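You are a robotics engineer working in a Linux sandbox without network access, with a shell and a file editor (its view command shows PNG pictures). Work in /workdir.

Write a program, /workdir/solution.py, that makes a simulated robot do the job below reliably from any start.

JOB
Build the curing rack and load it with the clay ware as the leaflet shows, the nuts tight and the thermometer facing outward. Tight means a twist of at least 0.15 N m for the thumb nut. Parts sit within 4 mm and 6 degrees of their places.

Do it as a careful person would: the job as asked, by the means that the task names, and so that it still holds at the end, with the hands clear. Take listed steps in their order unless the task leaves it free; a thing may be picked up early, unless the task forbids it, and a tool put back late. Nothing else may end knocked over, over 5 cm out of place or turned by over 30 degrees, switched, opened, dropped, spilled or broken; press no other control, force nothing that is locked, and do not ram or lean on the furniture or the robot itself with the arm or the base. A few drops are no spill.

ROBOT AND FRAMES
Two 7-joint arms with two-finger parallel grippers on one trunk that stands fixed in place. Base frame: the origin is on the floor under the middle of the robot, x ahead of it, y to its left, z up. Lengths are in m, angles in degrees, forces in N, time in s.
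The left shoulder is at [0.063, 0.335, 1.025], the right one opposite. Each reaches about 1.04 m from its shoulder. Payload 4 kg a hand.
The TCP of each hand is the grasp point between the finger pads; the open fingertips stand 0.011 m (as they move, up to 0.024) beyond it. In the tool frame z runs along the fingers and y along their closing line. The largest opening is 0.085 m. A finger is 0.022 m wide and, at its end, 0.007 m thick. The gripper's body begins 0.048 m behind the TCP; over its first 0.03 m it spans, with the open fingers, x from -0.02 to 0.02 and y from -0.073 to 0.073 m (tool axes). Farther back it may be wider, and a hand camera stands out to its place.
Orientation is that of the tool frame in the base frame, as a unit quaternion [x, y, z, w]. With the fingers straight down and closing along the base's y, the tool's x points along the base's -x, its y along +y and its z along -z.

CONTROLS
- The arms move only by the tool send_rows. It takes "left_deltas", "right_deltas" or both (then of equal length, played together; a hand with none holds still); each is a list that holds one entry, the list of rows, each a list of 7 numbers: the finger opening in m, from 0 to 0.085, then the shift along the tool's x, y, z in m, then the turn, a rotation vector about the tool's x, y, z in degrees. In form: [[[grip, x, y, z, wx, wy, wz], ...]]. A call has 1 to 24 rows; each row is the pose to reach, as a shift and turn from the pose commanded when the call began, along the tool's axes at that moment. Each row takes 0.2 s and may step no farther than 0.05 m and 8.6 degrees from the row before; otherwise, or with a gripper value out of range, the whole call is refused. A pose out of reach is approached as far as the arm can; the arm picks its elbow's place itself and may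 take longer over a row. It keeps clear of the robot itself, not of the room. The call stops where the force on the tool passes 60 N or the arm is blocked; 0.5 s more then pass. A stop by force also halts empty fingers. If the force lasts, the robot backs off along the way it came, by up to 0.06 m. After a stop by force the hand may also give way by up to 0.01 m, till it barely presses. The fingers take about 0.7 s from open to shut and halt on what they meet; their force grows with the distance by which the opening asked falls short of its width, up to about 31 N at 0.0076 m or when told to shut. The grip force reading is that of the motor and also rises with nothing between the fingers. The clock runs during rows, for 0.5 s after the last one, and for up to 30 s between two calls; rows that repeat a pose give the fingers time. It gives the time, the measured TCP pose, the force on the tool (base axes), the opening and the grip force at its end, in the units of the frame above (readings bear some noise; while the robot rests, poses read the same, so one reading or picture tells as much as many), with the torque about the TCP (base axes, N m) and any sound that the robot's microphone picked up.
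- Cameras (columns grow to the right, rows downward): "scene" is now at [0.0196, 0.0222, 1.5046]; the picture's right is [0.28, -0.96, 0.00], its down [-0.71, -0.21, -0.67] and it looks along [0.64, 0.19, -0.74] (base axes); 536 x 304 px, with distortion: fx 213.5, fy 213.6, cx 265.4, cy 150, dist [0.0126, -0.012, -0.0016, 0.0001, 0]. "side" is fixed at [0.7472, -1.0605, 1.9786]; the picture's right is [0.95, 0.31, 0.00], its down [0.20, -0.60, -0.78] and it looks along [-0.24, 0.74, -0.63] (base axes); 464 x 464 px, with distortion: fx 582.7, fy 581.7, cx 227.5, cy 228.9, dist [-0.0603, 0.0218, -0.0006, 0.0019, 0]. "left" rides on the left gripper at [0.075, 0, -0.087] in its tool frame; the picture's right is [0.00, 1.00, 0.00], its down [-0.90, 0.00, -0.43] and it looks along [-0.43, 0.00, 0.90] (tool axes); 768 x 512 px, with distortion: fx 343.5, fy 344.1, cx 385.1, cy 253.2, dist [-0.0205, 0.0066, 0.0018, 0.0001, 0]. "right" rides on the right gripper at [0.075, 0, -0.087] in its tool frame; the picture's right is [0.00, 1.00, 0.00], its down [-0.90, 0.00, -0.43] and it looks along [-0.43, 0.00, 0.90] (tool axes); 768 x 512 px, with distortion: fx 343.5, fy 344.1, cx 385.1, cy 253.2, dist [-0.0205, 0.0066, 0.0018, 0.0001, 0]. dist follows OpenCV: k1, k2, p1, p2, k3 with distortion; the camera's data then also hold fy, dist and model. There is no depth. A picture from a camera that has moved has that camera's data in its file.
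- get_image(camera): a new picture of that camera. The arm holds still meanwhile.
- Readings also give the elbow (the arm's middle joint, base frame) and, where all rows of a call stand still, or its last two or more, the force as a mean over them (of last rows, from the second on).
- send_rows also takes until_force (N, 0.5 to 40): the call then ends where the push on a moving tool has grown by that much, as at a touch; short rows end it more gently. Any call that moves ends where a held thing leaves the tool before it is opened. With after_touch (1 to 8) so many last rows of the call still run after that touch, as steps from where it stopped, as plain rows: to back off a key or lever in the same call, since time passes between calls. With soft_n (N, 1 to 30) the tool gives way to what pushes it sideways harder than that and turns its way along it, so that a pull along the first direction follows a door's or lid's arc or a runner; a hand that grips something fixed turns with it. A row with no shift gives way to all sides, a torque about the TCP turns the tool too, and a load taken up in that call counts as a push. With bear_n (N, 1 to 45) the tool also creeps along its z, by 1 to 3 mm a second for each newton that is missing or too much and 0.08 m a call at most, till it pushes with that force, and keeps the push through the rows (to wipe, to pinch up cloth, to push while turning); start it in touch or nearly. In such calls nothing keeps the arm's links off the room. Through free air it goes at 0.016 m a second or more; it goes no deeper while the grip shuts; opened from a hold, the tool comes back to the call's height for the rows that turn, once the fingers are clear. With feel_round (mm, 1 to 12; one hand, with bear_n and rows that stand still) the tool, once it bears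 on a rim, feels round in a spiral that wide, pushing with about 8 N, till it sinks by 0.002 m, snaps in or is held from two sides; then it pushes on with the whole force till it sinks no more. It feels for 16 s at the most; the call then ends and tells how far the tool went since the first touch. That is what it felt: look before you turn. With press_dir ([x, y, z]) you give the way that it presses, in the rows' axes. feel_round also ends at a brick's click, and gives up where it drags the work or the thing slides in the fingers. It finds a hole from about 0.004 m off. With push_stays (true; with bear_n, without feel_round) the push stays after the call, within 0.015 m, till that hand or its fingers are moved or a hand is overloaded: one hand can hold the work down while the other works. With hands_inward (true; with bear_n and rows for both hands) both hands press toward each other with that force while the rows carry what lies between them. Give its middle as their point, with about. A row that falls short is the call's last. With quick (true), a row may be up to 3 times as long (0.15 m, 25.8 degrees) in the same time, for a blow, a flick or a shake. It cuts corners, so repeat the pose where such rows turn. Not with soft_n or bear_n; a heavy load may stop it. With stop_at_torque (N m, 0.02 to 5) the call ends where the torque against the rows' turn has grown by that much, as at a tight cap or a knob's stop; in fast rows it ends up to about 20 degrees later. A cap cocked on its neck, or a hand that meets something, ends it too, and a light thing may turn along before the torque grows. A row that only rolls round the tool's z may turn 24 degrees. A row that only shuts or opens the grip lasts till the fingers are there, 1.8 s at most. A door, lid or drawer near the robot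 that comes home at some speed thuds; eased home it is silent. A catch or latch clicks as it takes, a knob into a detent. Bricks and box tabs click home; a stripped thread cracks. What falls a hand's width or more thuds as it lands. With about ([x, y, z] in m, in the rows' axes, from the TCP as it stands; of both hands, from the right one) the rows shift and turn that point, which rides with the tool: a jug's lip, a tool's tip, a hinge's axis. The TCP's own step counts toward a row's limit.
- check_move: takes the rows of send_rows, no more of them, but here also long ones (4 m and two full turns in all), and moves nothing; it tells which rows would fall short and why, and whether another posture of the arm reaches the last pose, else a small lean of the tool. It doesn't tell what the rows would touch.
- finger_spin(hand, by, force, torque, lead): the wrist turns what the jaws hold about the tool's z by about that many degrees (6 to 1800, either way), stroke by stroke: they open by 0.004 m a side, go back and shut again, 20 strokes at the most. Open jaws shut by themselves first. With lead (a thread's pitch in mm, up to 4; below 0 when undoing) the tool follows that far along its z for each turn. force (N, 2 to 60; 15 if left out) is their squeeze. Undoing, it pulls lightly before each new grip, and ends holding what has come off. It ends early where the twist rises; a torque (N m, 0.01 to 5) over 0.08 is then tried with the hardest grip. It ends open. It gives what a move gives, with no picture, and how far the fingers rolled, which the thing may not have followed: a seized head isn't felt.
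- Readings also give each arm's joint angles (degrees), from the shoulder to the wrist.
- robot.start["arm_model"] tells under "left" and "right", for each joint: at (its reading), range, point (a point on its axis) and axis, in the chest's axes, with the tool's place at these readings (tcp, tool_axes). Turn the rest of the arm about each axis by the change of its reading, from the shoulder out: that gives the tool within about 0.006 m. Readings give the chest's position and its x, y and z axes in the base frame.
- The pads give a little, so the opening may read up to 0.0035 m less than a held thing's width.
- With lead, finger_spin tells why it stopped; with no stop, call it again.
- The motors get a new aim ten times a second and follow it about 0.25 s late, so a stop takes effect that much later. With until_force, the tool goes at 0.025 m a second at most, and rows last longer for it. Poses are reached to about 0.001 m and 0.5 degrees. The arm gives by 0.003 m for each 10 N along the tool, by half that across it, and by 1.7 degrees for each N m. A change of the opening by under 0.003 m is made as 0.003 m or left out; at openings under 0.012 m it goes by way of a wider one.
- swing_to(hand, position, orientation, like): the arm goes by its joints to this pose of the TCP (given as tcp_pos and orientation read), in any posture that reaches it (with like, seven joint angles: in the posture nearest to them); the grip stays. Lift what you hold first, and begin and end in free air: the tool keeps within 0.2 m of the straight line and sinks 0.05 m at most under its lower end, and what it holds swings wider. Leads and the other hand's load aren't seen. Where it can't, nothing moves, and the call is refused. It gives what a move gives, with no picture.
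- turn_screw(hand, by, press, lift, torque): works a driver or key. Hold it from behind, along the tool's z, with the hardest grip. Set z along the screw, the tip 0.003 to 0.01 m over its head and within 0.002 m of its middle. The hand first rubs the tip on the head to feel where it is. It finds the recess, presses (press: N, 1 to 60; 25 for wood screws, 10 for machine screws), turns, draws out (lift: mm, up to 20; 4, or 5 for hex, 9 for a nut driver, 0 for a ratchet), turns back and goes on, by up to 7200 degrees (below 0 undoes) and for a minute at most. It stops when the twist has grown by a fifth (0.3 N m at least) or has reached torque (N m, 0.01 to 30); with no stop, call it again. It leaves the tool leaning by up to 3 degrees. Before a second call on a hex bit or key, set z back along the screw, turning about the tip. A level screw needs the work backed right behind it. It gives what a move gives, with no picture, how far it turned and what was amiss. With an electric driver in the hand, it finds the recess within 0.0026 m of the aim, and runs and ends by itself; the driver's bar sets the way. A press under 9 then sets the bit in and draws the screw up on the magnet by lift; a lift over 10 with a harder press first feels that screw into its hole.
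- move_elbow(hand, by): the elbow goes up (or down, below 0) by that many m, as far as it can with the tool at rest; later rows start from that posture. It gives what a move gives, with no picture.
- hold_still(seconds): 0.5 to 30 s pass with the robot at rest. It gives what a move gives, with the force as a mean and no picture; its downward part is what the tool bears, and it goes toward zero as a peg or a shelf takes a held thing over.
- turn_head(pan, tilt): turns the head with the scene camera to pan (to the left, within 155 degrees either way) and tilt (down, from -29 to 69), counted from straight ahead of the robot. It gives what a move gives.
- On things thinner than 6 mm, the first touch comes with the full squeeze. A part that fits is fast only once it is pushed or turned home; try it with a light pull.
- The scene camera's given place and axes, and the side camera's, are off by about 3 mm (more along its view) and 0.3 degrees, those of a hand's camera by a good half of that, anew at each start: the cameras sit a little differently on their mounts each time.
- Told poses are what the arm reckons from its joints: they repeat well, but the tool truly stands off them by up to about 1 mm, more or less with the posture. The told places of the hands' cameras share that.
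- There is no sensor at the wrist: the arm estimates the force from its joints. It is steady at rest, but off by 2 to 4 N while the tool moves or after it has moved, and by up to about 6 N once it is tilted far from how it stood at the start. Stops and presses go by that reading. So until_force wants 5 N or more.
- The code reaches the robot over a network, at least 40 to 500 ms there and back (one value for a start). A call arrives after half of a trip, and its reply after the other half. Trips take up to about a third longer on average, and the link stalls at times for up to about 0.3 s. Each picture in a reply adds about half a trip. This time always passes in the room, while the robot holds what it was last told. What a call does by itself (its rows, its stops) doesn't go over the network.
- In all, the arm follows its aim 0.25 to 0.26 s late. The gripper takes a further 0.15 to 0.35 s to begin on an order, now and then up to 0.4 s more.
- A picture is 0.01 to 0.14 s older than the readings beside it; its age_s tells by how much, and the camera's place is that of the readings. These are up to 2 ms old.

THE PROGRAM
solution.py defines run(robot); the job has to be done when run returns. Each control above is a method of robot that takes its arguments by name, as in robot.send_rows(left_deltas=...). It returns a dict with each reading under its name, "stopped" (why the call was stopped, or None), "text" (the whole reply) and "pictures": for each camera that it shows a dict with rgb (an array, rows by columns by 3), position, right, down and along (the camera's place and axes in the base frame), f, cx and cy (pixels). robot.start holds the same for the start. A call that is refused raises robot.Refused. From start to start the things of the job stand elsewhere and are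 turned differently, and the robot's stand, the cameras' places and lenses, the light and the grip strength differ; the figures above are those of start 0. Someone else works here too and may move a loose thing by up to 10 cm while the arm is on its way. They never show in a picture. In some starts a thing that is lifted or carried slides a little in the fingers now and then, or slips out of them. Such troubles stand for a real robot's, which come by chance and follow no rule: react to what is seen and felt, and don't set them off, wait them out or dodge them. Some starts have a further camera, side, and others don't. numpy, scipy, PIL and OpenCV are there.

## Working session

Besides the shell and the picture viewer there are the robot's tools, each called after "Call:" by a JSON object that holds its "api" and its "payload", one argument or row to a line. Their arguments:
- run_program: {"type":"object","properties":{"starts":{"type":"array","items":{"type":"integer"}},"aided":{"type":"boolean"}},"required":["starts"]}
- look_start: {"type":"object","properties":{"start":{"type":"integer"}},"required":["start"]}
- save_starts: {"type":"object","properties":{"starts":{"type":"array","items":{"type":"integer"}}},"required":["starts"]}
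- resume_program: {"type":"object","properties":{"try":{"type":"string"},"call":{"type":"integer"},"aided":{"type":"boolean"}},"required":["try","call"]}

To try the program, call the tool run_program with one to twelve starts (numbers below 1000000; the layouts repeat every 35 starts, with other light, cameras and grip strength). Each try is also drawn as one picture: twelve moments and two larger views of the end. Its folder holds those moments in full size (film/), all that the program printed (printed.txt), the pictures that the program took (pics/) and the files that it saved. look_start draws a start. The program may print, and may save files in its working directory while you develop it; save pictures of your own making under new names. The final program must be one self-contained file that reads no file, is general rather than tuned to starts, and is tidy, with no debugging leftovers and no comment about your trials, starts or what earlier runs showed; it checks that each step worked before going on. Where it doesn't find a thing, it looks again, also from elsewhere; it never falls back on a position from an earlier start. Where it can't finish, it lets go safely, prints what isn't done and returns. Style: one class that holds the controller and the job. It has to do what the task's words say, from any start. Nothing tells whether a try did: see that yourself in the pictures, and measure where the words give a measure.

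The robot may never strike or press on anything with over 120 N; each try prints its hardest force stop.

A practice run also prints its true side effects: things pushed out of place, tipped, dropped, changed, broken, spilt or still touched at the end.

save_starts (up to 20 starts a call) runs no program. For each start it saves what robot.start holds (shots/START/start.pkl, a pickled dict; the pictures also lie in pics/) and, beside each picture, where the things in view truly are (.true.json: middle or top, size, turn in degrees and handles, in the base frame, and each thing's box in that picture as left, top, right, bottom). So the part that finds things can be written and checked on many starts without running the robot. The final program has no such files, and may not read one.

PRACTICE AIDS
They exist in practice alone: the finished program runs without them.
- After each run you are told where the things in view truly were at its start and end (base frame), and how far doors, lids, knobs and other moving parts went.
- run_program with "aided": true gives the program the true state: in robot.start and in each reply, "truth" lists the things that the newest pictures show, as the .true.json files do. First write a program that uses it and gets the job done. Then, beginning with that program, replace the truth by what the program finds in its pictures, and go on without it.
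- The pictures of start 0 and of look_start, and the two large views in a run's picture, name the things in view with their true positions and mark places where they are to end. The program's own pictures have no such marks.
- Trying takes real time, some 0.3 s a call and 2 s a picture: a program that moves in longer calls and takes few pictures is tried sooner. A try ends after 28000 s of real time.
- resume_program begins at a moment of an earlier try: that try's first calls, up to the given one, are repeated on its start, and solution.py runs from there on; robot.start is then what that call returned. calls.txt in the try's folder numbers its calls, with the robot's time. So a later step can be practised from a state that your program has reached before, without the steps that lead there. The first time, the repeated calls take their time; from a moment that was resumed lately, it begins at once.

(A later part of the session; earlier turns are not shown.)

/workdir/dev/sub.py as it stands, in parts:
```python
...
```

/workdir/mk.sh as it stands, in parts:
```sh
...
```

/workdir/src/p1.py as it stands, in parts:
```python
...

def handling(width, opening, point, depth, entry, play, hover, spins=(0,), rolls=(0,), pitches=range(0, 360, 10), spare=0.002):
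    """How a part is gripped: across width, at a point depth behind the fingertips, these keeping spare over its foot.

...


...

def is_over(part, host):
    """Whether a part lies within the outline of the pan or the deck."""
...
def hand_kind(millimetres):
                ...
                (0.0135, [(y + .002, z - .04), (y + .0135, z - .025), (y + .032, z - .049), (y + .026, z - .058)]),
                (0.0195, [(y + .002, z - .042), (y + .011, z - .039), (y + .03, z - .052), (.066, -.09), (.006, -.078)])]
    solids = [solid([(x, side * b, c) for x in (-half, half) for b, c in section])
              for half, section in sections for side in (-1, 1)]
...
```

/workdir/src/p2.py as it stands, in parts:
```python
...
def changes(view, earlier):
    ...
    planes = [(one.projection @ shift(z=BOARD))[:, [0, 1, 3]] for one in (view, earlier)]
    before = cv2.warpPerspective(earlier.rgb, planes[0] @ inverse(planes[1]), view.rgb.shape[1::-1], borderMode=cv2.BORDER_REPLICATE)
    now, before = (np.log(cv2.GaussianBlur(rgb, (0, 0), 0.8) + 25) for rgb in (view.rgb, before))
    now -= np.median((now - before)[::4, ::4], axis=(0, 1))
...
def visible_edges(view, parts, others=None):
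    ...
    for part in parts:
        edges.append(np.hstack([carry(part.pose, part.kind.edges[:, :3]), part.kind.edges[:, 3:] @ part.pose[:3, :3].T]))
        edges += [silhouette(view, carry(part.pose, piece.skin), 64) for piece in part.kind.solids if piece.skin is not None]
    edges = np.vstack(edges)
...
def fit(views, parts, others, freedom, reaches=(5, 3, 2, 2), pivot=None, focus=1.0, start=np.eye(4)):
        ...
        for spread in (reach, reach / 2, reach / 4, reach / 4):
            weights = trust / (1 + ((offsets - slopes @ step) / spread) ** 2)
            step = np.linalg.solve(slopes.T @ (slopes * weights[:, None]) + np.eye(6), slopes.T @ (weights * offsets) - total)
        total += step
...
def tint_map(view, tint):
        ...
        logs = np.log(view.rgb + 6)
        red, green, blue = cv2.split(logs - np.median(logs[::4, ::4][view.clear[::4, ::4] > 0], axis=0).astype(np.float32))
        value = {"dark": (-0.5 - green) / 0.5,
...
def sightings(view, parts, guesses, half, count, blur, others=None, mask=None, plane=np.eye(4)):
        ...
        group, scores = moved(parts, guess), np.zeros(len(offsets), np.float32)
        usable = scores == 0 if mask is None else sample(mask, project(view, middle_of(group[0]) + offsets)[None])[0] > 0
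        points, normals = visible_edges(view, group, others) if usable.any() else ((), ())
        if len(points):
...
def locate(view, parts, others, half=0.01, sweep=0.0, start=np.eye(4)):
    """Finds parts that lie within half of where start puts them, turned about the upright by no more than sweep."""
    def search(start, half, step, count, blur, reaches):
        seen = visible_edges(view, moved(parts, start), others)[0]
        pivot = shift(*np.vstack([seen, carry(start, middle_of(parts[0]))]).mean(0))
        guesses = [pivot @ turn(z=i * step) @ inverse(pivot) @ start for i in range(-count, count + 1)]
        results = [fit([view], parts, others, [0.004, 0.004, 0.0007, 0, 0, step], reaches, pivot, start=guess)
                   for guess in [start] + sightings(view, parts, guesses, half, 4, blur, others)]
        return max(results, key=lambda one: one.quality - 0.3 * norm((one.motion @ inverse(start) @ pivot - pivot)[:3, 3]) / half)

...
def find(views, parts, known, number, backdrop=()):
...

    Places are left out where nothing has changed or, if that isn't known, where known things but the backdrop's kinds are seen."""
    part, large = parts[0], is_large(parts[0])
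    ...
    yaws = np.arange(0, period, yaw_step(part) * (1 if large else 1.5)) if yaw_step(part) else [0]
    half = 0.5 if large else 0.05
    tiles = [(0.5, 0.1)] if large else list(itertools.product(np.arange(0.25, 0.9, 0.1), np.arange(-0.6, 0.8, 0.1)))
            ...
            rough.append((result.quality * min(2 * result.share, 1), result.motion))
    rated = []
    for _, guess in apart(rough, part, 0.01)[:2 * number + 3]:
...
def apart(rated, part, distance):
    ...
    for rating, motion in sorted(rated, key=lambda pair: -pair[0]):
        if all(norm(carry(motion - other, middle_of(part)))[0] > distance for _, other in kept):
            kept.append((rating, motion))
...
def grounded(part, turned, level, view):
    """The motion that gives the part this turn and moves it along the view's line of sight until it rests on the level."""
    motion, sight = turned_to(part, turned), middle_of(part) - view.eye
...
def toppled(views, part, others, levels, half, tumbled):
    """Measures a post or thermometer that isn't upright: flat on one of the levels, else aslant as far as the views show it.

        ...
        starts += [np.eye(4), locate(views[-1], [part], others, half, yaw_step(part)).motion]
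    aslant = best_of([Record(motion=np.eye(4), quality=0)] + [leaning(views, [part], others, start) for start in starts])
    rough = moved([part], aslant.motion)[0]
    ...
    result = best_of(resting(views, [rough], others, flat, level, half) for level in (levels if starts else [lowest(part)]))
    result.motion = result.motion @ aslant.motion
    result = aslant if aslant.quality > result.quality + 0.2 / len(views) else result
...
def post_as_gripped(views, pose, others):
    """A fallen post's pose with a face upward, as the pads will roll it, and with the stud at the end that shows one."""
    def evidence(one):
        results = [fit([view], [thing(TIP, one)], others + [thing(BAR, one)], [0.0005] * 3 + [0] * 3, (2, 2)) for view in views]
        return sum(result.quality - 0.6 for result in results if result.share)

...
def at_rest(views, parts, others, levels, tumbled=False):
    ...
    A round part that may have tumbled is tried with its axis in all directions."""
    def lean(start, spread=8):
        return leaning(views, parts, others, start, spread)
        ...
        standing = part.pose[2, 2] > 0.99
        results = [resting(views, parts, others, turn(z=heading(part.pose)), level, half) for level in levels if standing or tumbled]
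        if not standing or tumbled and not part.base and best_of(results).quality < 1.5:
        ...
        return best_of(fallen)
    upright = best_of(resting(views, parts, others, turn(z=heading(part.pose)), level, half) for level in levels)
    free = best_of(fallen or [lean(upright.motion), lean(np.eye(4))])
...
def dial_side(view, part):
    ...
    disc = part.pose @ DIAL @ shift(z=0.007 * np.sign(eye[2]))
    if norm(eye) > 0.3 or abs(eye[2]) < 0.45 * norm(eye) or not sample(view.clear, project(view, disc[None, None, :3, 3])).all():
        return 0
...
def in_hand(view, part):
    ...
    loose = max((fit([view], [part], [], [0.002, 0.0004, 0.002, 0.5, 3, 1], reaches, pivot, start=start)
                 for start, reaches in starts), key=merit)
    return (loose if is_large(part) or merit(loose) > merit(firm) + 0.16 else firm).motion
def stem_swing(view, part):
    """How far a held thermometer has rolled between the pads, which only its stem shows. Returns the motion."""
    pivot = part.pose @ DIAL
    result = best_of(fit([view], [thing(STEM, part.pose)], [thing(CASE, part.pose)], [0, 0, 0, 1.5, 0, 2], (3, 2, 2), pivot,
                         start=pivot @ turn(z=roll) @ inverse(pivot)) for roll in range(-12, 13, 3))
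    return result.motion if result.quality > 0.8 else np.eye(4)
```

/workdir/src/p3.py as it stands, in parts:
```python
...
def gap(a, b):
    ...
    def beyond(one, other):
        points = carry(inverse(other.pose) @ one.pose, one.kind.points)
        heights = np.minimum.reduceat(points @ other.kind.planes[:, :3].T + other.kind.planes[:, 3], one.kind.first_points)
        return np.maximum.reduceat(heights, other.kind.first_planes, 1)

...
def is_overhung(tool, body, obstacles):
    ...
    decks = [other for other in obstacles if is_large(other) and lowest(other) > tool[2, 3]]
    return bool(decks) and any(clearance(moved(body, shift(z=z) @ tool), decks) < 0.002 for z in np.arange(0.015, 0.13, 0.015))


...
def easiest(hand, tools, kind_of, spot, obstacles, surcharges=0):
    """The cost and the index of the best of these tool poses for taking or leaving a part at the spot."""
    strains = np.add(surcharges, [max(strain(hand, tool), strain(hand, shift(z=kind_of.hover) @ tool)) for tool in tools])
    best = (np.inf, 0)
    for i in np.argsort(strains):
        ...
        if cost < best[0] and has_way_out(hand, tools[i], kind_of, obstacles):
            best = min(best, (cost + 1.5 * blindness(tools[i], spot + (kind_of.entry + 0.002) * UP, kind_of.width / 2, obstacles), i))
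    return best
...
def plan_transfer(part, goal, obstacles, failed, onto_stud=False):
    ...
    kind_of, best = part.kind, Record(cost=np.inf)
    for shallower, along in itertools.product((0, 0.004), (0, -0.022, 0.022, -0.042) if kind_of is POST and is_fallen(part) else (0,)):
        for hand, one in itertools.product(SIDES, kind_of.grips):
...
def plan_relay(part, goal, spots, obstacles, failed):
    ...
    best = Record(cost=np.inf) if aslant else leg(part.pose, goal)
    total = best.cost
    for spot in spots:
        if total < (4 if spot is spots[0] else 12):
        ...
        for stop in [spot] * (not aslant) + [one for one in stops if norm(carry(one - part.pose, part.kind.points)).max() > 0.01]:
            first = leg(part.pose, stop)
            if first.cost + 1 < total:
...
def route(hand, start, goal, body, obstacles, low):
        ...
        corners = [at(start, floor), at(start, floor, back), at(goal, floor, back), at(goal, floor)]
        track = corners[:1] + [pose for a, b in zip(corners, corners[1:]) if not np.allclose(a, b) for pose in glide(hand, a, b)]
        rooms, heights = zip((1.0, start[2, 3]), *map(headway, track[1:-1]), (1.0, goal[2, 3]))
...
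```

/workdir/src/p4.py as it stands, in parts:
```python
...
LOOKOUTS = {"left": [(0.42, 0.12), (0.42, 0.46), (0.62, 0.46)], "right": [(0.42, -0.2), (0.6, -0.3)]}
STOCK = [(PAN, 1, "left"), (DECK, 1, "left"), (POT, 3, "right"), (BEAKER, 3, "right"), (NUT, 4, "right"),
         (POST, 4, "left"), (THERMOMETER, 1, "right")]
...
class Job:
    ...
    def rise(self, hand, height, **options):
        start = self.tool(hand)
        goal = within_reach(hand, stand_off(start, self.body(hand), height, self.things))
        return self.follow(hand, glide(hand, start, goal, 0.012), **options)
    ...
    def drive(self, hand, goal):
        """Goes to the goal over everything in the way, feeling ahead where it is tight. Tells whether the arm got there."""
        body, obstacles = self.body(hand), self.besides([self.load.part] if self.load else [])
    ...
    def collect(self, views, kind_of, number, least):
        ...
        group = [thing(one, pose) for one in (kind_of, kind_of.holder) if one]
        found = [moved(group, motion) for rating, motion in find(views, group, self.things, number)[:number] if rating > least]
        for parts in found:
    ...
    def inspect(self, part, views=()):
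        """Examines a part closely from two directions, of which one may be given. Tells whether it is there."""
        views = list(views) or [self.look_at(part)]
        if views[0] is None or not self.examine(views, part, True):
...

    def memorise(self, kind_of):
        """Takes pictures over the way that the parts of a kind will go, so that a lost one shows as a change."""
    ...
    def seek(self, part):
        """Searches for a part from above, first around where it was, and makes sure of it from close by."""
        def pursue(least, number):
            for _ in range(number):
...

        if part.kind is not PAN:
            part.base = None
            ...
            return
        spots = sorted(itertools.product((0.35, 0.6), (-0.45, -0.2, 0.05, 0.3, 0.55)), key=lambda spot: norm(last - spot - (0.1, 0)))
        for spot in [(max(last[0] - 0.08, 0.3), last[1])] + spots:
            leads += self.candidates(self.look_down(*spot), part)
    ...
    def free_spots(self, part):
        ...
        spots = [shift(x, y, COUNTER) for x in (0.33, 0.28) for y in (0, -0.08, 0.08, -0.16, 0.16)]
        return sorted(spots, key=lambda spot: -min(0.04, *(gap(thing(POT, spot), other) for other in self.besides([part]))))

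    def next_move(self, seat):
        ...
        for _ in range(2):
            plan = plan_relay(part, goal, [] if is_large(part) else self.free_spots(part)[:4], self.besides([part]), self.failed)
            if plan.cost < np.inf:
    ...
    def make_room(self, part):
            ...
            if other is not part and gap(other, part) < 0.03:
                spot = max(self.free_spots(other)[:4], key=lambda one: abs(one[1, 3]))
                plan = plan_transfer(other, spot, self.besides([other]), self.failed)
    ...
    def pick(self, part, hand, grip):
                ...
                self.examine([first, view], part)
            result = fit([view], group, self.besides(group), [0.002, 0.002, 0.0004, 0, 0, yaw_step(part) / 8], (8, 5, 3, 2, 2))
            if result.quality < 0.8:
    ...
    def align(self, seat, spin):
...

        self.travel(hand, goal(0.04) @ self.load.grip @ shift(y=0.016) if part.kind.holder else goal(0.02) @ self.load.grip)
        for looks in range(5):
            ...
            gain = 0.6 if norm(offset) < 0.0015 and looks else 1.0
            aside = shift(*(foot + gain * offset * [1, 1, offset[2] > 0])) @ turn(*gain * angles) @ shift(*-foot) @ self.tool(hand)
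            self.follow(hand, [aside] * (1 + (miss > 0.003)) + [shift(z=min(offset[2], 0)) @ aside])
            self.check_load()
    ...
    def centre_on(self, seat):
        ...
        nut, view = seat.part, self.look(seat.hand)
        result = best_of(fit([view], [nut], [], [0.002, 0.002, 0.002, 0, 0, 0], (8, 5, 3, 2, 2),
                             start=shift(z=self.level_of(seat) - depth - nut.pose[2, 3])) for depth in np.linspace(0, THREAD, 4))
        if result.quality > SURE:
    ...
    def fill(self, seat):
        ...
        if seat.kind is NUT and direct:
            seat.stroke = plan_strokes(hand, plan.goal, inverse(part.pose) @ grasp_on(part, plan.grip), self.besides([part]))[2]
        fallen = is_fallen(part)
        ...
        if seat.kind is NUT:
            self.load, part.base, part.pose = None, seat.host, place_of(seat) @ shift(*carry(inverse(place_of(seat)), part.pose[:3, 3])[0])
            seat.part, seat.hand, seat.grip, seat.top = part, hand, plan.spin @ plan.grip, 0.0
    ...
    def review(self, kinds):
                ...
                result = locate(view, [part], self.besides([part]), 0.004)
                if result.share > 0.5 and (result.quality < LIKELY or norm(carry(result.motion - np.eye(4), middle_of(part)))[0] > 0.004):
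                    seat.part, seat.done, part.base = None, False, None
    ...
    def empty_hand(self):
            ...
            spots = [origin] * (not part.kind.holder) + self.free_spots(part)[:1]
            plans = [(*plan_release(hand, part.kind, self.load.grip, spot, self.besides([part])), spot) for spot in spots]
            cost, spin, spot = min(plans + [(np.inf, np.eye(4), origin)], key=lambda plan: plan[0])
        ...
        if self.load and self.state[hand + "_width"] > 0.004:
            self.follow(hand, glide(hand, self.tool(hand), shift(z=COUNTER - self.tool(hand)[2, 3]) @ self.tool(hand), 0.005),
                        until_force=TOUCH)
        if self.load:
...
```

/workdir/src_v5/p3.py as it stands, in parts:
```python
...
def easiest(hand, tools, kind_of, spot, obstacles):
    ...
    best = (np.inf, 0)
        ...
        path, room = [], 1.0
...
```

```bash
cd /workdir; rm -rf src_v9; cp -r src src_v9; cd dev; cat > e9.py <<'E'
from sub import *
# ---- p1
sub(p1,"def handling(width, opening, point, depth, entry, play, hover, spins=(0,), rolls=(0,), pitches=range(0, 360, 10), spare=0.002):",
"def handling(width, opening, point, depth, entry, play, hover,\n             spins=(0,), rolls=(0,), pitches=range(0, 360, 10), spare=0.002):")
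sub(p1,"(0.0195, [(y + .002, z - .042), (y + .011, z - .039), (y + .03, z - .052), (.066, -.09), (.006, -.078)])]",
"(0.0195, [(y + .002, z - .042), (y + .011, z - .039), (y + .03, z - .052),\n                          (.066, -.09), (.006, -.078)])]")
sub(p1,'''def is_over(part, host):''','''def travel_of(part, motion):
    """How far the motion takes the part's middle."""
    return norm(carry(motion - np.eye(4), middle_of(part))[0])


def is_over(part, host):''')
# ---- p2
sub(p2,'''    before = cv2.warpPerspective(earlier.rgb, planes[0] @ inverse(planes[1]), view.rgb.shape[1::-1], borderMode=cv2.BORDER_REPLICATE)''',
'''    before = cv2.warpPerspective(earlier.rgb, planes[0] @ inverse(planes[1]), view.rgb.shape[1::-1],
                                 borderMode=cv2.BORDER_REPLICATE)''')
sub(p2,'''        edges.append(np.hstack([carry(part.pose, part.kind.edges[:, :3]), part.kind.edges[:, 3:] @ part.pose[:3, :3].T]))
        edges += [silhouette(view, carry(part.pose, piece.skin), 64) for piece in part.kind.solids if piece.skin is not None]''',
'''        drawn, skins = part.kind.edges, [piece.skin for piece in part.kind.solids if piece.skin is not None]
        edges.append(np.hstack([carry(part.pose, drawn[:, :3]), drawn[:, 3:] @ part.pose[:3, :3].T]))
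        edges += [silhouette(view, carry(part.pose, skin), 64) for skin in skins]''')
sub(p2,'''            weights = trust / (1 + ((offsets - slopes @ step) / spread) ** 2)
            step = np.linalg.solve(slopes.T @ (slopes * weights[:, None]) + np.eye(6), slopes.T @ (weights * offsets) - total)''',
'''            weighted = slopes.T * trust / (1 + ((offsets - slopes @ step) / spread) ** 2)
            step = np.linalg.solve(weighted @ slopes + np.eye(6), weighted @ offsets - total)''')
sub(p2,'''        red, green, blue = cv2.split(logs - np.median(logs[::4, ::4][view.clear[::4, ::4] > 0], axis=0).astype(np.float32))''',
'''        usual = np.median(logs[::4, ::4][view.clear[::4, ::4] > 0], axis=0)
        red, green, blue = cv2.split(logs - usual.astype(np.float32))''')
sub(p2,'''        usable = scores == 0 if mask is None else sample(mask, project(view, middle_of(group[0]) + offsets)[None])[0] > 0
''','''        usable = np.ones(len(offsets), bool)
        if mask is not None:
            usable = sample(mask, project(view, middle_of(group[0]) + offsets)[None])[0] > 0
''')
sub(p2,'''    def search(start, half, step, count, blur, reaches):
        seen =''','''    def search(start, half, step, count, blur, reaches):
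        def merit(result):
            return result.quality - 0.3 * norm((result.motion @ inverse(start) @ pivot - pivot)[:3, 3]) / half

        seen =''')
sub(p2,'''key=lambda one: one.quality - 0.3 * norm((one.motion @ inverse(start) @ pivot - pivot)[:3, 3]) / half)''','key=merit)')
sub(p2,'''    Places are left out where nothing has changed or, if that isn't known, where known things but the backdrop's kinds are seen."""''',
'''    Places are left out where nothing has changed or, if that isn't known, where known things are seen,
    other than those of the backdrop's kinds."""''')
between(p2,'''    half = 0.5 if large else 0.05''','''    rated = []''','''    half, count, blur, reaches = (0.5, 4, 4.0, (6, 4, 2)) if large else (0.05, 10, 1.5, (3, 2))
    tiles = [(0.5, 0.1)] if large else list(itertools.product(np.arange(0.25, 0.9, 0.1), np.arange(-0.6, 0.8, 0.1)))
    rough = []
    for view in views:
        mask = uncovered(view, view.hand + [other for other in known if all(other.kind is not one for one in backdrop)])
        shown = [tile for tile in tiles if large or mask_meets(view, mask, middle_of(part) + (*tile, 0), half)]
        guesses = [shift(*tile) @ turn(z=yaw) for tile in shown for yaw in yaws]
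        mask = mask if view.changed is None else view.changed
        for guess in sightings(view, parts, guesses, half, count, blur, mask=mask) if shown else []:
            result = fit([view], parts, known, [0.004, 0.004, 0, 0, 0, yaw_step(part)], reaches, start=guess)
            rough.append((result.quality * min(2 * result.share, 1), result.motion))
''')
sub(p2,'''"""The motion that gives the part this turn and moves it along the view's line of sight until it rests on the level."""''',
'''"""The motion that gives the part this turn and takes it along the line of sight until it rests on the level."""''')
sub(p2,'''"""Measures a post or thermometer that isn't upright: flat on one of the levels, else aslant as far as the views show it.''',
'''"""Measures a fallen post or thermometer: flat on one of the levels, else aslant as far as the views show it.''')
between(p2,'''    aslant = best_of([Record(motion=np.eye(4), quality=0)]''','''    result.motion = result.motion @ aslant.motion''',
'''    results = [leaning(views, [part], others, start) for start in starts]
    aslant = best_of([Record(motion=np.eye(4), quality=0)] + results)
    rough = moved([part], aslant.motion)[0]
    flats = [turn(z=bearing(rough.pose[:3, 2]) - bearing(pose[:3, 2])) @ turn(*rotation_vector(pose))
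             for pose in part.kind.lying]
    flat = max(flats, key=lambda one: one[:3, 1] @ rough.pose[:3, 1])
    levels = levels if starts else [lowest(part)]
    result = best_of(resting(views, [rough], others, flat, level, half) for level in levels)
''')
sub(p2,'''"""A fallen post's pose with a face upward, as the pads will roll it, and with the stud at the end that shows one."""''',
'''"""A fallen post's pose with a face upward, as the pads will roll it, and the stud at the end that shows one."""''')
sub(p2,'''        results = [fit([view], [thing(TIP, one)], others + [thing(BAR, one)], [0.0005] * 3 + [0] * 3, (2, 2)) for view in views]''',
'''        results = [fit([view], [thing(TIP, one)], others + [thing(BAR, one)], [0.0005] * 3 + [0] * 3, (2, 2))
                   for view in views]''')
sub(p2,'''        results = [resting(views, parts, others, turn(z=heading(part.pose)), level, half) for level in levels if standing or tumbled]''',
'''        results = [stand(level) for level in levels if standing or tumbled]''')
sub(p2,'''    upright = best_of(resting(views, parts, others, turn(z=heading(part.pose)), level, half) for level in levels)''','''    upright = best_of(map(stand, levels))''')
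sub(p2,'''    def lean(start, spread=8):''','''    def stand(level):
        return resting(views, parts, others, turn(z=heading(part.pose)), level, half)

    def lean(start, spread=8):''')
sub(p2,'''    if norm(eye) > 0.3 or abs(eye[2]) < 0.45 * norm(eye) or not sample(view.clear, project(view, disc[None, None, :3, 3])).all():''',
'''    if norm(eye) > 0.3 or abs(eye[2]) < 0.45 * norm(eye) or not mask_meets(view, view.clear, disc[:3, 3], 0):''')
between(p2,'''    pivot = part.pose @ DIAL
    result = best_of(fit(''','''    return result.motion if result.quality > 0.8''','''    pivot, stem, case = part.pose @ DIAL, thing(STEM, part.pose), thing(CASE, part.pose)
    result = best_of(fit([view], [stem], [case], [0, 0, 0, 1.5, 0, 2], (3, 2, 2), pivot,
                         start=pivot @ turn(z=roll) @ inverse(pivot)) for roll in range(-12, 13, 3))
''')
sub(p2,"if all(norm(carry(motion - other, middle_of(part)))[0] > distance for _, other in kept):","if all(travel_of(part, inverse(other) @ motion) > distance for _, other in kept):")
# ---- p3
sub(p3,'''        heights = np.minimum.reduceat(points @ other.kind.planes[:, :3].T + other.kind.planes[:, 3], one.kind.first_points)
        return np.maximum.reduceat(heights, other.kind.first_planes, 1)''','''        heights = points @ other.kind.planes[:, :3].T + other.kind.planes[:, 3]
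        return np.maximum.reduceat(np.minimum.reduceat(heights, one.kind.first_points), other.kind.first_planes, 1)''')
sub(p3,'''    return bool(decks) and any(clearance(moved(body, shift(z=z) @ tool), decks) < 0.002 for z in np.arange(0.015, 0.13, 0.015))''',
'''    return bool(decks) and any(clearance(moved(body, shift(z=z) @ tool), decks) < 0.002
                               for z in np.arange(0.015, 0.13, 0.015))''')
sub(p3,'''    strains = np.add(surcharges, [max(strain(hand, tool), strain(hand, shift(z=kind_of.hover) @ tool)) for tool in tools])
    best = (np.inf, 0)''','''    strains = [max(strain(hand, tool), strain(hand, shift(z=kind_of.hover) @ tool)) for tool in tools]
    strains, rim, best = np.add(surcharges, strains), spot + (kind_of.entry + 0.002) * UP, (np.inf, 0)''')
sub(p3,"blindness(tools[i], spot + (kind_of.entry + 0.002) * UP, kind_of.width / 2, obstacles), i))","blindness(tools[i], rim, kind_of.width / 2, obstacles), i))")
sub(p3,'''    for shallower, along in itertools.product((0, 0.004), (0, -0.022, 0.022, -0.042) if kind_of is POST and is_fallen(part) else (0,)):''',
'''    places = (0, -0.022, 0.022, -0.042) if kind_of is POST and is_fallen(part) else (0,)
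    for shallower, along in itertools.product((0, 0.004), places):''')
between(p3,'''    total = best.cost
    for spot in spots:''','''            first = leg(part.pose, stop)''','''    flats = [turn(z=yaw) @ shift(*(-part.kind.middle[2] * pose[:2, 2])) @ pose for pose in part.kind.lying
             for yaw in range(0, 360, 45) if (aslant or is_fallen(part)) and abs(pose[2, 2]) < 0.5]
    total = best.cost
    for spot in spots:
        if total < (4 if spot is spots[0] else 12):
            break
        standing = 1 + leg(spot, goal).cost
        stops = [spot @ flat for flat in flats if norm(carry(spot @ flat - part.pose, part.kind.points)).max() > 0.01]
        for stop in stops if aslant else [spot] + stops:
''')
sub(p3,'''        track = corners[:1] + [pose for a, b in zip(corners, corners[1:]) if not np.allclose(a, b) for pose in glide(hand, a, b)]''',
'''        legs = [glide(hand, a, b) for a, b in zip(corners, corners[1:]) if not np.allclose(a, b)]
        track = sum(legs, corners[:1])''')
# ---- p4
sub(p4,'"""Goes to the goal over everything in the way, feeling ahead where it is tight. Tells whether the arm got there."""',
'"""Goes to the goal over everything in the way, feeling ahead where it is tight. Tells whether it got there."""')
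sub(p4,'''        found = [moved(group, motion) for rating, motion in find(views, group, self.things, number)[:number] if rating > least]''',
'''        rated = find(views, group, self.things, number)[:number]
        found = [moved(group, motion) for rating, motion in rated if rating > least]''')
between(p4,'''        views = list(views) or [self.look_at(part)]''','''    def memorise''','''        def is_new(way):
            axis = part.pose[:3, 2] * (part.kind is POST and part.pose[2, 2] < 0.99)
            ways = [one - axis * (axis @ one) for one in (way, views[0].eye - middle_of(part))]
            return angle_between(*ways) > 28

        views = list(views) or [self.look_at(part)]
        if views[0] is None or not self.examine(views, part, True):
            return False
        second = self.look_at(part, is_new)
        return second is None or self.examine(views + [second], part, True)

''')
between(p4,'''        def pursue(least, number):''','''        if part.kind is not PAN:''','''        def promise(rating, pose):
            if any(norm(carry(pose - other, part.kind.middle))[0] < 0.015 for other in ruled_out):
                return 0.0
            return rating + (novelty(compared, thing(part.kind, pose)) - min(norm(pose[:2, 3] - last), 0.3)) / 2

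        def is_found():
            twins = [other for other in self.every(part.kind) if other is not part]
            return self.inspect(part) and part.quality + 0.3 * novelty(compared, part) > CLEAR \\
                and clearance([part], twins) > -0.005

        def pursue(least, number):
            for _ in range(number):
                rating, pose = max(leads, key=lambda lead: promise(*lead), default=(0.0, nowhere))
                if promise(rating, pose) > least:
                    ruled_out.append(pose)
                    self.displace(part, pose @ inverse(part.pose))
                    if is_found():
                        return True
                    self.displace(part, nowhere @ inverse(part.pose))
            return False

''')
sub(p4,'''        spots = sorted(itertools.product((0.35, 0.6), (-0.45, -0.2, 0.05, 0.3, 0.55)), key=lambda spot: norm(last - spot - (0.1, 0)))
''','''        spots = sorted(SEARCH_SPOTS, key=lambda spot: norm(last - spot - (0.1, 0)))
''')
sub(p4,'''STOCK = [''','''SEARCH_SPOTS = list(itertools.product((0.35, 0.6), (-0.45, -0.2, 0.05, 0.3, 0.55)))
STOCK = [''')
sub(p4,'''        return sorted(spots, key=lambda spot: -min(0.04, *(gap(thing(POT, spot), other) for other in self.besides([part]))))''',
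'''        return sorted(spots, key=lambda spot: -min(clearance([thing(POT, spot)], self.besides([part])), 0.04))[:4]''')
sub(p4,'''            plan = plan_relay(part, goal, [] if is_large(part) else self.free_spots(part)[:4], self.besides([part]), self.failed)''',
'''            spots = [] if is_large(part) else self.free_spots(part)
            plan = plan_relay(part, goal, spots, self.besides([part]), self.failed)''')
sub(p4,"self.free_spots(other)[:4]","self.free_spots(other)")
sub(p4,'''            result = fit([view], group, self.besides(group), [0.002, 0.002, 0.0004, 0, 0, yaw_step(part) / 8], (8, 5, 3, 2, 2))''',
'''            freedom = [0.002, 0.002, 0.0004, 0, 0, yaw_step(part) / 8]
            result = fit([view], group, self.besides(group), freedom, (8, 5, 3, 2, 2))''')
sub(p4,'''        self.travel(hand, goal(0.04) @ self.load.grip @ shift(y=0.016) if part.kind.holder else goal(0.02) @ self.load.grip)''',
'''        height, aside = (0.04, 0.016) if part.kind.holder else (0.02, 0.0)
        self.travel(hand, goal(height) @ self.load.grip @ shift(y=aside))''')
sub(p4,'''            aside = shift(*(foot + gain * offset * [1, 1, offset[2] > 0])) @ turn(*gain * angles) @ shift(*-foot) @ self.tool(hand)
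            self.follow(hand, [aside] * (1 + (miss > 0.003)) + [shift(z=min(offset[2], 0)) @ aside])''',
'''            step = gain * offset * [1, 1, offset[2] > 0]
            above = shift(*(foot + step)) @ turn(*gain * angles) @ shift(*-foot) @ self.tool(hand)
            self.follow(hand, [above] * (1 + (miss > 0.003)) + [shift(z=min(offset[2], 0)) @ above])''')
sub(p4,'''        result = best_of(fit([view], [nut], [], [0.002, 0.002, 0.002, 0, 0, 0], (8, 5, 3, 2, 2),
                             start=shift(z=self.level_of(seat) - depth - nut.pose[2, 3])) for depth in np.linspace(0, THREAD, 4))''',
'''        starts = [shift(z=self.level_of(seat) - depth - nut.pose[2, 3]) for depth in np.linspace(0, THREAD, 4)]
        result = best_of(fit([view], [nut], [], [0.002] * 3 + [0] * 3, (8, 5, 3, 2, 2), start=one) for one in starts)''')
sub(p4,'''            seat.stroke = plan_strokes(hand, plan.goal, inverse(part.pose) @ grasp_on(part, plan.grip), self.besides([part]))[2]''',
'''            grip = inverse(part.pose) @ grasp_on(part, plan.grip)
            seat.stroke = plan_strokes(hand, plan.goal, grip, self.besides([part]))[2]''')
sub(p4,'''            self.load, part.base, part.pose = None, seat.host, place_of(seat) @ shift(*carry(inverse(place_of(seat)), part.pose[:3, 3])[0])''',
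'''            self.load, part.base = None, seat.host
            part.pose = shift(*(part.pose - place_of(seat))[:3, 3]) @ place_of(seat)''')
sub(p4,"(result.quality < LIKELY or norm(carry(result.motion - np.eye(4), middle_of(part)))[0] > 0.004):","(result.quality < LIKELY or travel_of(part, result.motion) > 0.004):")
sub(p4,'''            plans = [(*plan_release(hand, part.kind, self.load.grip, spot, self.besides([part])), spot) for spot in spots]''',
'''            obstacles = self.besides([part])
            plans = [(*plan_release(hand, part.kind, self.load.grip, spot, obstacles), spot) for spot in spots]''')
sub(p4,'''            self.follow(hand, glide(hand, self.tool(hand), shift(z=COUNTER - self.tool(hand)[2, 3]) @ self.tool(hand), 0.005),
                        until_force=TOUCH)''','''            start = self.tool(hand)
            self.follow(hand, glide(hand, start, shift(z=COUNTER - start[2, 3]) @ start, 0.005), until_force=TOUCH)''')
E
python3 e9.py; cd ..; for f in src/p*.py; do awk -v f=$f 'length>120{print f":"NR":"$0}' $f; done; ./mk.sh; cd dev; export OMP_NUM_THREADS=1 OPENBLAS_NUM_THREADS=1; python3 dry.py 0 20 > o1.txt 2>&1 & python3 r7.py; wait; cat o1.txt; grep -n "moved by\|apart(" ../src/p2.py
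```

```text
70 5.4 [{'name': 'upper deck', 'centre': [0.571, 0.085, 1.031], 'size': [0.3, 0.165, 0.032], 'yaw': -80.0, 'tilt': 13, 'foot_top_z': [0.978, 1.084]}]
   1.94 [0.5718 0.0862 1.03  ] -79.7 13.0
   1.94 [0.5718 0.0863 1.0301] -79.7 13.0
   1.93 [0.5718 0.0863 1.0301] -79.7 13.0
71 5.9 [{'name': 'upper deck', 'centre': [0.571, 0.085, 1.031], 'size': [0.3, 0.165, 0.032], 'yaw': -80.0, 'tilt': 13, 'foot_top_z': [0.978, 1.084]}]
   2.08 [0.5719 0.0863 1.0304] -79.7 13.2
   2.08 [0.5719 0.0863 1.0304] -79.8 13.2
   1.95 [0.5724 0.0876 1.0233] -80.2 11.3
72 5.6 [{'name': 'upper deck', 'centre': [0.571, 0.085, 1.031], 'size': [0.3, 0.165, 0.032], 'yaw': -80.0, 'tilt': 13, 'foot_top_z': [0.978, 1.084]}]
   1.96 [0.5717 0.0863 1.0296] -79.6 12.9
   1.96 [0.5717 0.0863 1.0297] -79.7 12.9
   1.96 [0.5717 0.0863 1.0297] -79.7 12.9
0.1259682057488761 left 12.982261224029115 True
[0.5248 0.2066 1.0219]
inf 38.09958839416504
0 potL0 potR10 potR20 pstL0 pstL0 pstL10 pstL10 decL0 nutR0 nutL0/180 nutR0 nutL0/180 nutR0/180 nutR0/180 beaL20 beaR20 beaR10 theR28 | t1016 cpu14 span0.726 j7 105 room 12 nut
20 potR10 potR10 potR20 pstL-30 pstL10 pstL10 pstL20 decL0 nutR0 nutL0/180 nutR20/150 nutR0/180 nutR0/180 beaR10 beaR10 beaR20 theR20 | t1082 cpu10 span0.727 j7 150 room 13 deck
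348:    for _, guess in apart(rough, part, 0.01)[:2 * number + 3]:
354:    return apart(rated, part, part.kind.radius * 0.6)
376:def apart(rated, part, distance):
```

```bash
cd /workdir; sed -i 's/travel_of(/displacement(/g' src/p*.py; awk 'length>120' src/p*.py; ./mk.sh; rm -rf src_v10; cp -r src src_v10
```

```text
(no output)
```

Call:
{"api": "run_program", "payload": {
  "starts": [112,114,115,117]
}}

```text
start 112: the program ran to its end; ended at 1793 s after 924 calls; force stops 0; side effects: none; picture: runs/041_start112/film.png
truly, at the start (base frame, m): blue oven pan middle [0.537, 0.088, 0.929], turned -84.0 degrees; upper deck middle [0.599, 0.397, 0.941], turned -2.0 degrees; square post middle [0.488, 0.525, 0.979], turned -92.0 degrees; square post middle [0.558, 0.523, 0.979], turned -92.0 degrees; square post middle [0.628, 0.521, 0.979], turned -92.0 degrees; square post middle [0.698, 0.519, 0.979], turned -92.0 degrees; little clay pot middle [0.483, -0.226, 0.955], turned 95.0 degrees; clay beaker middle [0.498, -0.309, 0.951], turned -92.0 degrees; little clay pot middle [0.594, -0.222, 0.955], turned -96.0 degrees; clay beaker middle [0.602, -0.313, 0.951], turned -92.0 degrees; little clay pot middle [0.709, -0.222, 0.955], turned -92.0 degrees; clay beaker middle [0.706, -0.316, 0.951], turned -92.0 degrees; oven thermometer middle [0.731, -0.383, 0.958], turned -92.0 degrees; thumb nut middle [0.486, -0.38, 0.932], turned -92.0 degrees; thumb nut middle [0.544, -0.382, 0.932], turned -92.0 degrees; thumb nut middle [0.602, -0.384, 0.932], turned -92.0 degrees
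truly, at the end (base frame, m): blue oven pan middle [0.536, 0.089, 0.929], turned -84.0 degrees; upper deck middle [0.537, 0.087, 1.03], turned -84.0 degrees; square post middle [0.611, -0.036, 0.973], turned -86.0 degrees; square post middle [0.486, -0.049, 0.973], turned -177.0 degrees; square post middle [0.586, 0.226, 0.973], turned -86.0 degrees; square post middle [0.461, 0.214, 0.973], turned -85.0 degrees; little clay pot middle [0.527, 0.173, 0.949], turned 161.0 degrees; clay beaker middle [0.528, 0.172, 1.043], turned -41.0 degrees; little clay pot middle [0.536, 0.089, 0.949], turned -15.0 degrees; clay beaker middle [0.536, 0.089, 1.043], turned -56.0 degrees; little clay pot middle [0.544, 0.005, 0.949], turned -86.0 degrees; clay beaker middle [0.545, 0.003, 1.043], turned -40.0 degrees; oven thermometer middle [0.475, 0.123, 1.05], turned -85.0 degrees; thumb nut middle [0.586, 0.226, 1.024], turned 21.0 degrees; thumb nut middle [0.461, 0.214, 1.024], turned 88.0 degrees; thumb nut middle [0.611, -0.036, 1.024], turned 56.0 degrees

start 114: the program ran to its end; ended at 1182 s after 421 calls; force stops 0; side effects: none; picture: runs/041_start114/film.png
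truly, at the start (base frame, m): blue oven pan middle [0.478, 0.087, 0.929], turned -132.0 degrees; upper deck middle [0.61, 0.438, 0.941], turned 0.0 degrees; square post middle [0.495, 0.563, 0.979], turned -90.0 degrees; square post middle [0.565, 0.563, 0.979], turned -90.0 degrees; square post middle [0.635, 0.563, 0.979], turned -90.0 degrees; square post middle [0.705, 0.563, 0.979], turned -90.0 degrees; little clay pot middle [0.483, -0.133, 0.955], turned 1.0 degrees; clay beaker middle [0.472, -0.253, 0.951], turned 156.0 degrees; little clay pot middle [0.59, -0.171, 0.955], turned -92.0 degrees; clay beaker middle [0.587, -0.265, 0.951], turned -92.0 degrees; little clay pot middle [0.694, -0.174, 0.955], turned -92.0 degrees; clay beaker middle [0.691, -0.268, 0.951], turned -92.0 degrees; oven thermometer middle [0.716, -0.335, 0.958], turned -92.0 degrees; thumb nut middle [0.471, -0.333, 0.932], turned -92.0 degrees; thumb nut middle [0.529, -0.335, 0.932], turned -92.0 degrees; thumb nut middle [0.587, -0.336, 0.932], turned -92.0 degrees
truly, at the end (base frame, m): blue oven pan middle [0.478, 0.087, 0.929], turned -132.0 degrees; upper deck middle [0.61, 0.438, 0.941], turned 0.0 degrees; square post middle [0.575, 0.177, 0.938], turned -132.0 degrees; square post middle [0.565, 0.563, 0.979], turned -90.0 degrees; square post middle [0.635, 0.563, 0.979], turned -90.0 degrees; square post middle [0.705, 0.563, 0.979], turned -90.0 degrees; little clay pot middle [0.33, -0.16, 0.945], turned -44.0 degrees; clay beaker middle [0.472, -0.253, 0.951], turned 156.0 degrees; little clay pot middle [0.478, 0.087, 0.949], turned -89.0 degrees; clay beaker middle [0.587, -0.265, 0.951], turned -92.0 degrees; little clay pot middle [0.421, 0.025, 0.949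], turned -15.0 degrees; clay beaker middle [0.691, -0.268, 0.951], turned -92.0 degrees; oven thermometer middle [0.716, -0.335, 0.958], turned -92.0 degrees; thumb nut middle [0.471, -0.333, 0.932], turned -92.0 degrees; thumb nut middle [0.529, -0.335, 0.932], turned -92.0 degrees; thumb nut middle [0.587, -0.336, 0.932], turned -92.0 degrees
trying again: no hand can bring the post to its seat
trying again: the post is not in the fingers as it should be
trying again: no hand can bring the post to its seat
trying again: no hand can bring the post to its seat
not done: a post can't be fitted; still to be fitted: pot, post, post, post, post, deck, nut, nut, nut, nut, beaker, beaker, beaker, thermometer

start 115: the program ran to its end; ended at 1894 s after 852 calls; force stops 0; side effects: none; picture: runs/041_start115/film.png
truly, at the start (base frame, m): blue oven pan middle [0.472, 0.174, 0.929], turned -70.0 degrees; upper deck middle [0.6, 0.454, 0.941], turned 2.0 degrees; square post middle [0.481, 0.575, 0.979], turned -88.0 degrees; square post middle [0.551, 0.577, 0.979], turned -88.0 degrees; square post middle [0.621, 0.58, 0.979], turned -88.0 degrees; square post middle [0.691, 0.582, 0.979], turned -88.0 degrees; little clay pot middle [0.478, -0.174, 0.955], turned -91.0 degrees; clay beaker middle [0.477, -0.268, 0.951], turned -91.0 degrees; little clay pot middle [0.582, -0.175, 0.955], turned -91.0 degrees; clay beaker middle [0.581, -0.269, 0.951], turned -91.0 degrees; little clay pot middle [0.686, -0.177, 0.955], turned -91.0 degrees; clay beaker middle [0.685, -0.271, 0.951], turned -91.0 degrees; oven thermometer middle [0.711, -0.337, 0.958], turned -91.0 degrees; thumb nut middle [0.466, -0.339, 0.932], turned -91.0 degrees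; thumb nut middle [0.524, -0.34, 0.932], turned -91.0 degrees; thumb nut middle [0.582, -0.341, 0.932], turned -91.0 degrees
truly, at the end (base frame, m): blue oven pan middle [0.472, 0.174, 0.929], turned -70.0 degrees; upper deck middle [0.473, 0.173, 1.03], turned -70.0 degrees; square post middle [0.577, 0.072, 0.973], turned -162.0 degrees; square post middle [0.459, 0.029, 0.973], turned -162.0 degrees; square post middle [0.367, 0.276, 0.973], turned -72.0 degrees; little clay pot middle [0.441, 0.253, 0.949], turned -70.0 degrees; clay beaker middle [0.444, 0.252, 1.043], turned -41.0 degrees; little clay pot middle [0.472, 0.174, 0.949], turned -70.0 degrees; clay beaker middle [0.473, 0.173, 1.043], turned -40.0 degrees; little clay pot middle [0.501, 0.095, 0.949], turned 5.0 degrees; clay beaker middle [0.502, 0.095, 1.043], turned -25.0 degrees; oven thermometer middle [0.404, 0.193, 1.05], turned -70.0 degrees; thumb nut middle [0.485, 0.32, 1.024], turned 40.0 degrees; thumb nut middle [0.367, 0.276, 1.024], turned 69.0 degrees; thumb nut middle [0.577, 0.072, 1.024], turned 119.0 degrees; thumb nut middle [0.459, 0.029, 1.024], turned 75.0 degrees

start 117: the program ran to its end; ended at 1733 s after 933 calls; force stops 0; side effects: none; picture: runs/041_start117/film.png
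truly, at the start (base frame, m): blue oven pan middle [0.495, 0.071, 0.929], turned -67.0 degrees; upper deck middle [0.617, 0.398, 0.941], turned 1.0 degrees; square post middle [0.501, 0.522, 0.979], turned -89.0 degrees; square post middle [0.571, 0.523, 0.979], turned -89.0 degrees; square post middle [0.641, 0.524, 0.979], turned -89.0 degrees; square post middle [0.711, 0.524, 0.979], turned -89.0 degrees; little clay pot middle [0.47, -0.172, 0.955], turned 17.0 degrees; clay beaker middle [0.492, -0.307, 0.951], turned -87.0 degrees; little clay pot middle [0.591, -0.208, 0.955], turned -87.0 degrees; clay beaker middle [0.613, -0.294, 0.951], turned -80.0 degrees; little clay pot middle [0.695, -0.203, 0.955], turned -87.0 degrees; clay beaker middle [0.7, -0.297, 0.951], turned -87.0 degrees; oven thermometer middle [0.73, -0.361, 0.958], turned -87.0 degrees; thumb nut middle [0.486, -0.379, 0.932], turned -87.0 degrees; thumb nut middle [0.544, -0.376, 0.932], turned -87.0 degrees; thumb nut middle [0.602, -0.373, 0.932], turned -87.0 degrees
truly, at the end (base frame, m): blue oven pan middle [0.495, 0.071, 0.929], turned -68.0 degrees; upper deck middle [0.496, 0.07, 1.03], turned -67.0 degrees; square post middle [0.604, -0.026, 0.973], turned -160.0 degrees; square post middle [0.487, -0.075, 0.973], turned -159.0 degrees; square post middle [0.503, 0.218, 0.973], turned -69.0 degrees; square post middle [0.386, 0.169, 0.973], turned -160.0 degrees; little clay pot middle [0.463, 0.149, 0.949], turned 55.0 degrees; clay beaker middle [0.464, 0.148, 1.043], turned -35.0 degrees; little clay pot middle [0.495, 0.071, 0.949], turned 11.0 degrees; clay beaker middle [0.497, 0.07, 1.043], turned -25.0 degrees; little clay pot middle [0.527, -0.005, 0.949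], turned -35.0 degrees; clay beaker middle [0.528, -0.009, 1.043], turned -20.0 degrees; oven thermometer middle [0.426, 0.086, 1.05], turned -67.0 degrees; thumb nut middle [0.503, 0.218, 1.024], turned 163.0 degrees; thumb nut middle [0.604, -0.026, 1.024], turned 15.0 degrees; thumb nut middle [0.386, 0.169, 1.024], turned -7.0 degrees
```

```bash
cd /workdir/runs/041_start114; ls; ls pics | head -8; ls pics | wc -l; sed -n '88,150p' calls.txt | cut -c1-200
```

```text
calls.txt
film
film.png
pics
printed.txt
solution.py
000_left.json
000_left.png
000_right.json
000_right.png
000_scene.json
000_scene.png
000_side.json
000_side.png
254
88 198.2 s send_rows
89 198.6 s get_image
90 204.3 s send_rows
91 204.7 s get_image
92 208.2 s send_rows
93 213.6 s swing_to
94 215.2 s send_rows
95 216.6 s send_rows
96 219.3 s swing_to
97 220.9 s send_rows
98 221.2 s get_image
99 222.6 s send_rows
100 226.5 s swing_to
101 228.2 s send_rows
102 228.5 s get_image
103 230.7 s send_rows
104 235.2 s swing_to
105 237.3 s send_rows
106 237.6 s get_image
107 239.1 s send_rows
108 242.3 s send_rows
109 242.7 s get_image
110 244.6 s send_rows
111 248.7 s send_rows
112 253.1 s send_rows
113 253.4 s get_image
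114 255.6 s send_rows
115 255.8 s get_image
116 257.7 s send_rows
117 258.0 s get_image
118 259.8 s send_rows
119 260.1 s get_image
120 261.9 s send_rows
121 262.2 s get_image
122 263.9 s send_rows
123 265.8 s send_rows
124 267.0 s send_rows
125 268.2 s send_rows
126 269.8 s send_rows
127 271.1 s send_rows
128 272.4 s send_rows
129 274.1 s send_rows
130 275.3 s send_rows
131 276.6 s send_rows
132 278.3 s send_rows
133 279.5 s send_rows
134 280.7 s send_rows
135 282.5 s send_rows
136 283.7 s send_rows
137 284.9 s send_rows
138 286.7 s send_rows
139 288.0 s send_rows
140 289.2 s send_rows
141 290.8 s send_rows
142 292.1 s send_rows
143 293.7 s send_rows
144 294.1 s get_image
145 296.1 s send_rows
146 296.5 s get_image
147 298.1 s send_rows
148 298.4 s get_image
149 301.9 s send_rows
150 303.6 s send_rows
```

```bash
cd /workdir/runs/041_start114; sed -n '150,215p' calls.txt | awk '{printf "%s:%s:%s  ",$1,$2,substr($4,1,3)}'; echo; ls pics/*.png | sed -n '30,80p' | xargs -n1 basename | tr '\n' ' '; cat pics/$(ls pics | grep json | sed -n 40p)
```

```text
150:303.6:sen  151:305.4:sen  152:307.9:sen  153:308.1:get  154:310.5:sen  155:310.9:get  156:312.3:sen  157:315.6:sen  158:315.9:get  159:318.6:sen  160:322.9:sen  161:323.2:get  162:326.1:sen  163:331.3:swi  164:332.9:sen  165:333.2:get  166:341.2:sen  167:345.1:swi  168:346.9:sen  169:347.2:get  170:356.8:sen  171:357.1:get  172:362.4:sen  173:362.9:get  174:368.5:sen  175:368.8:get  176:385.4:sen  177:388.6:swi  178:390.2:sen  179:390.6:get  180:398.4:sen  181:402.4:swi  182:404.0:sen  183:404.3:get  184:411.5:sen  185:415.2:swi  186:417.2:sen  187:417.5:get  188:422.1:sen  189:422.4:get  190:437.9:sen  191:438.2:get  192:455.6:sen  193:455.9:get  194:463.3:sen  195:467.2:swi  196:468.8:sen  197:469.1:get  198:476.7:sen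  199:480.3:swi  200:482.4:sen  201:482.8:get  202:487.4:sen  203:487.7:get  204:504.1:sen  205:504.4:get  206:512.1:sen  207:515.9:swi  208:517.6:sen  209:517.9:get  210:524.7:sen  211:528.4:swi  212:530.4:sen  213:530.7:get  214:535.3:sen  215:535.6:get  
123_left.png 128_left.png 132_left.png 136_left.png 140_left.png 143_left.png 145_left.png 147_left.png 149_left.png 174_left.png 176_left.png 178_left.png 184_left.png 186_left.png 189_left.png 193_left.png 197_left.png 202_left.png 204_left.png 207_left.png 209_left.png 214_left.png 218_left.png 223_left.png 225_left.png 228_left.png 230_left.png 235_left.png 239_left.png 241_left.png 244_left.png 249_left.png 253_left.png 255_left.png 257_left.png 260_left.png 267_right.png 275_left.png 279_left.png 282_left.png 285_left.png 288_left.png 290_left.png 294_left.png 303_left.png 307_left.png 311_left.png 316_left.png 318_left.png 320_left.png 322_left.png {"position": [0.6573, 0.1006, 1.135], "right": [-0.6755, -0.7373, -0.005], "down": [-0.7093, 0.6478, 0.278], "along": [-0.2017, 0.1914, -0.9605], "f": 343.5, "cx": 385.1, "cy": 253.2, "fy": 344.1, "dist": [-0.0205, 0.0066, 0.0018, 0.0001, 0], "model": "radial", "age_s": 0.018}
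```

```bash
cd /workdir/dev; cat > r8.py <<'E'
from rp import *
run=sys.argv[1]; ims=[]
F=sorted(f for f in glob.glob(f'/workdir/runs/{run}/pics/*.png') if int(os.path.basename(f).split('_')[0])>0)
for a in sys.argv[2:]:
    f=[f for f in F if os.path.basename(f).startswith(a+'_')][0]; im=cv2.resize(cv2.imread(f)[...,::-1].copy(),(512,341),interpolation=cv2.INTER_AREA); cv2.putText(im,a,(5,20),0,.6,(255,255,0),2); ims.append(im)
save(tile(ims,1560))
E
python3 r8.py 041_start114 136 140 143 145 147 149 174 176 178 184 186 189
```

```text
(no output)
```

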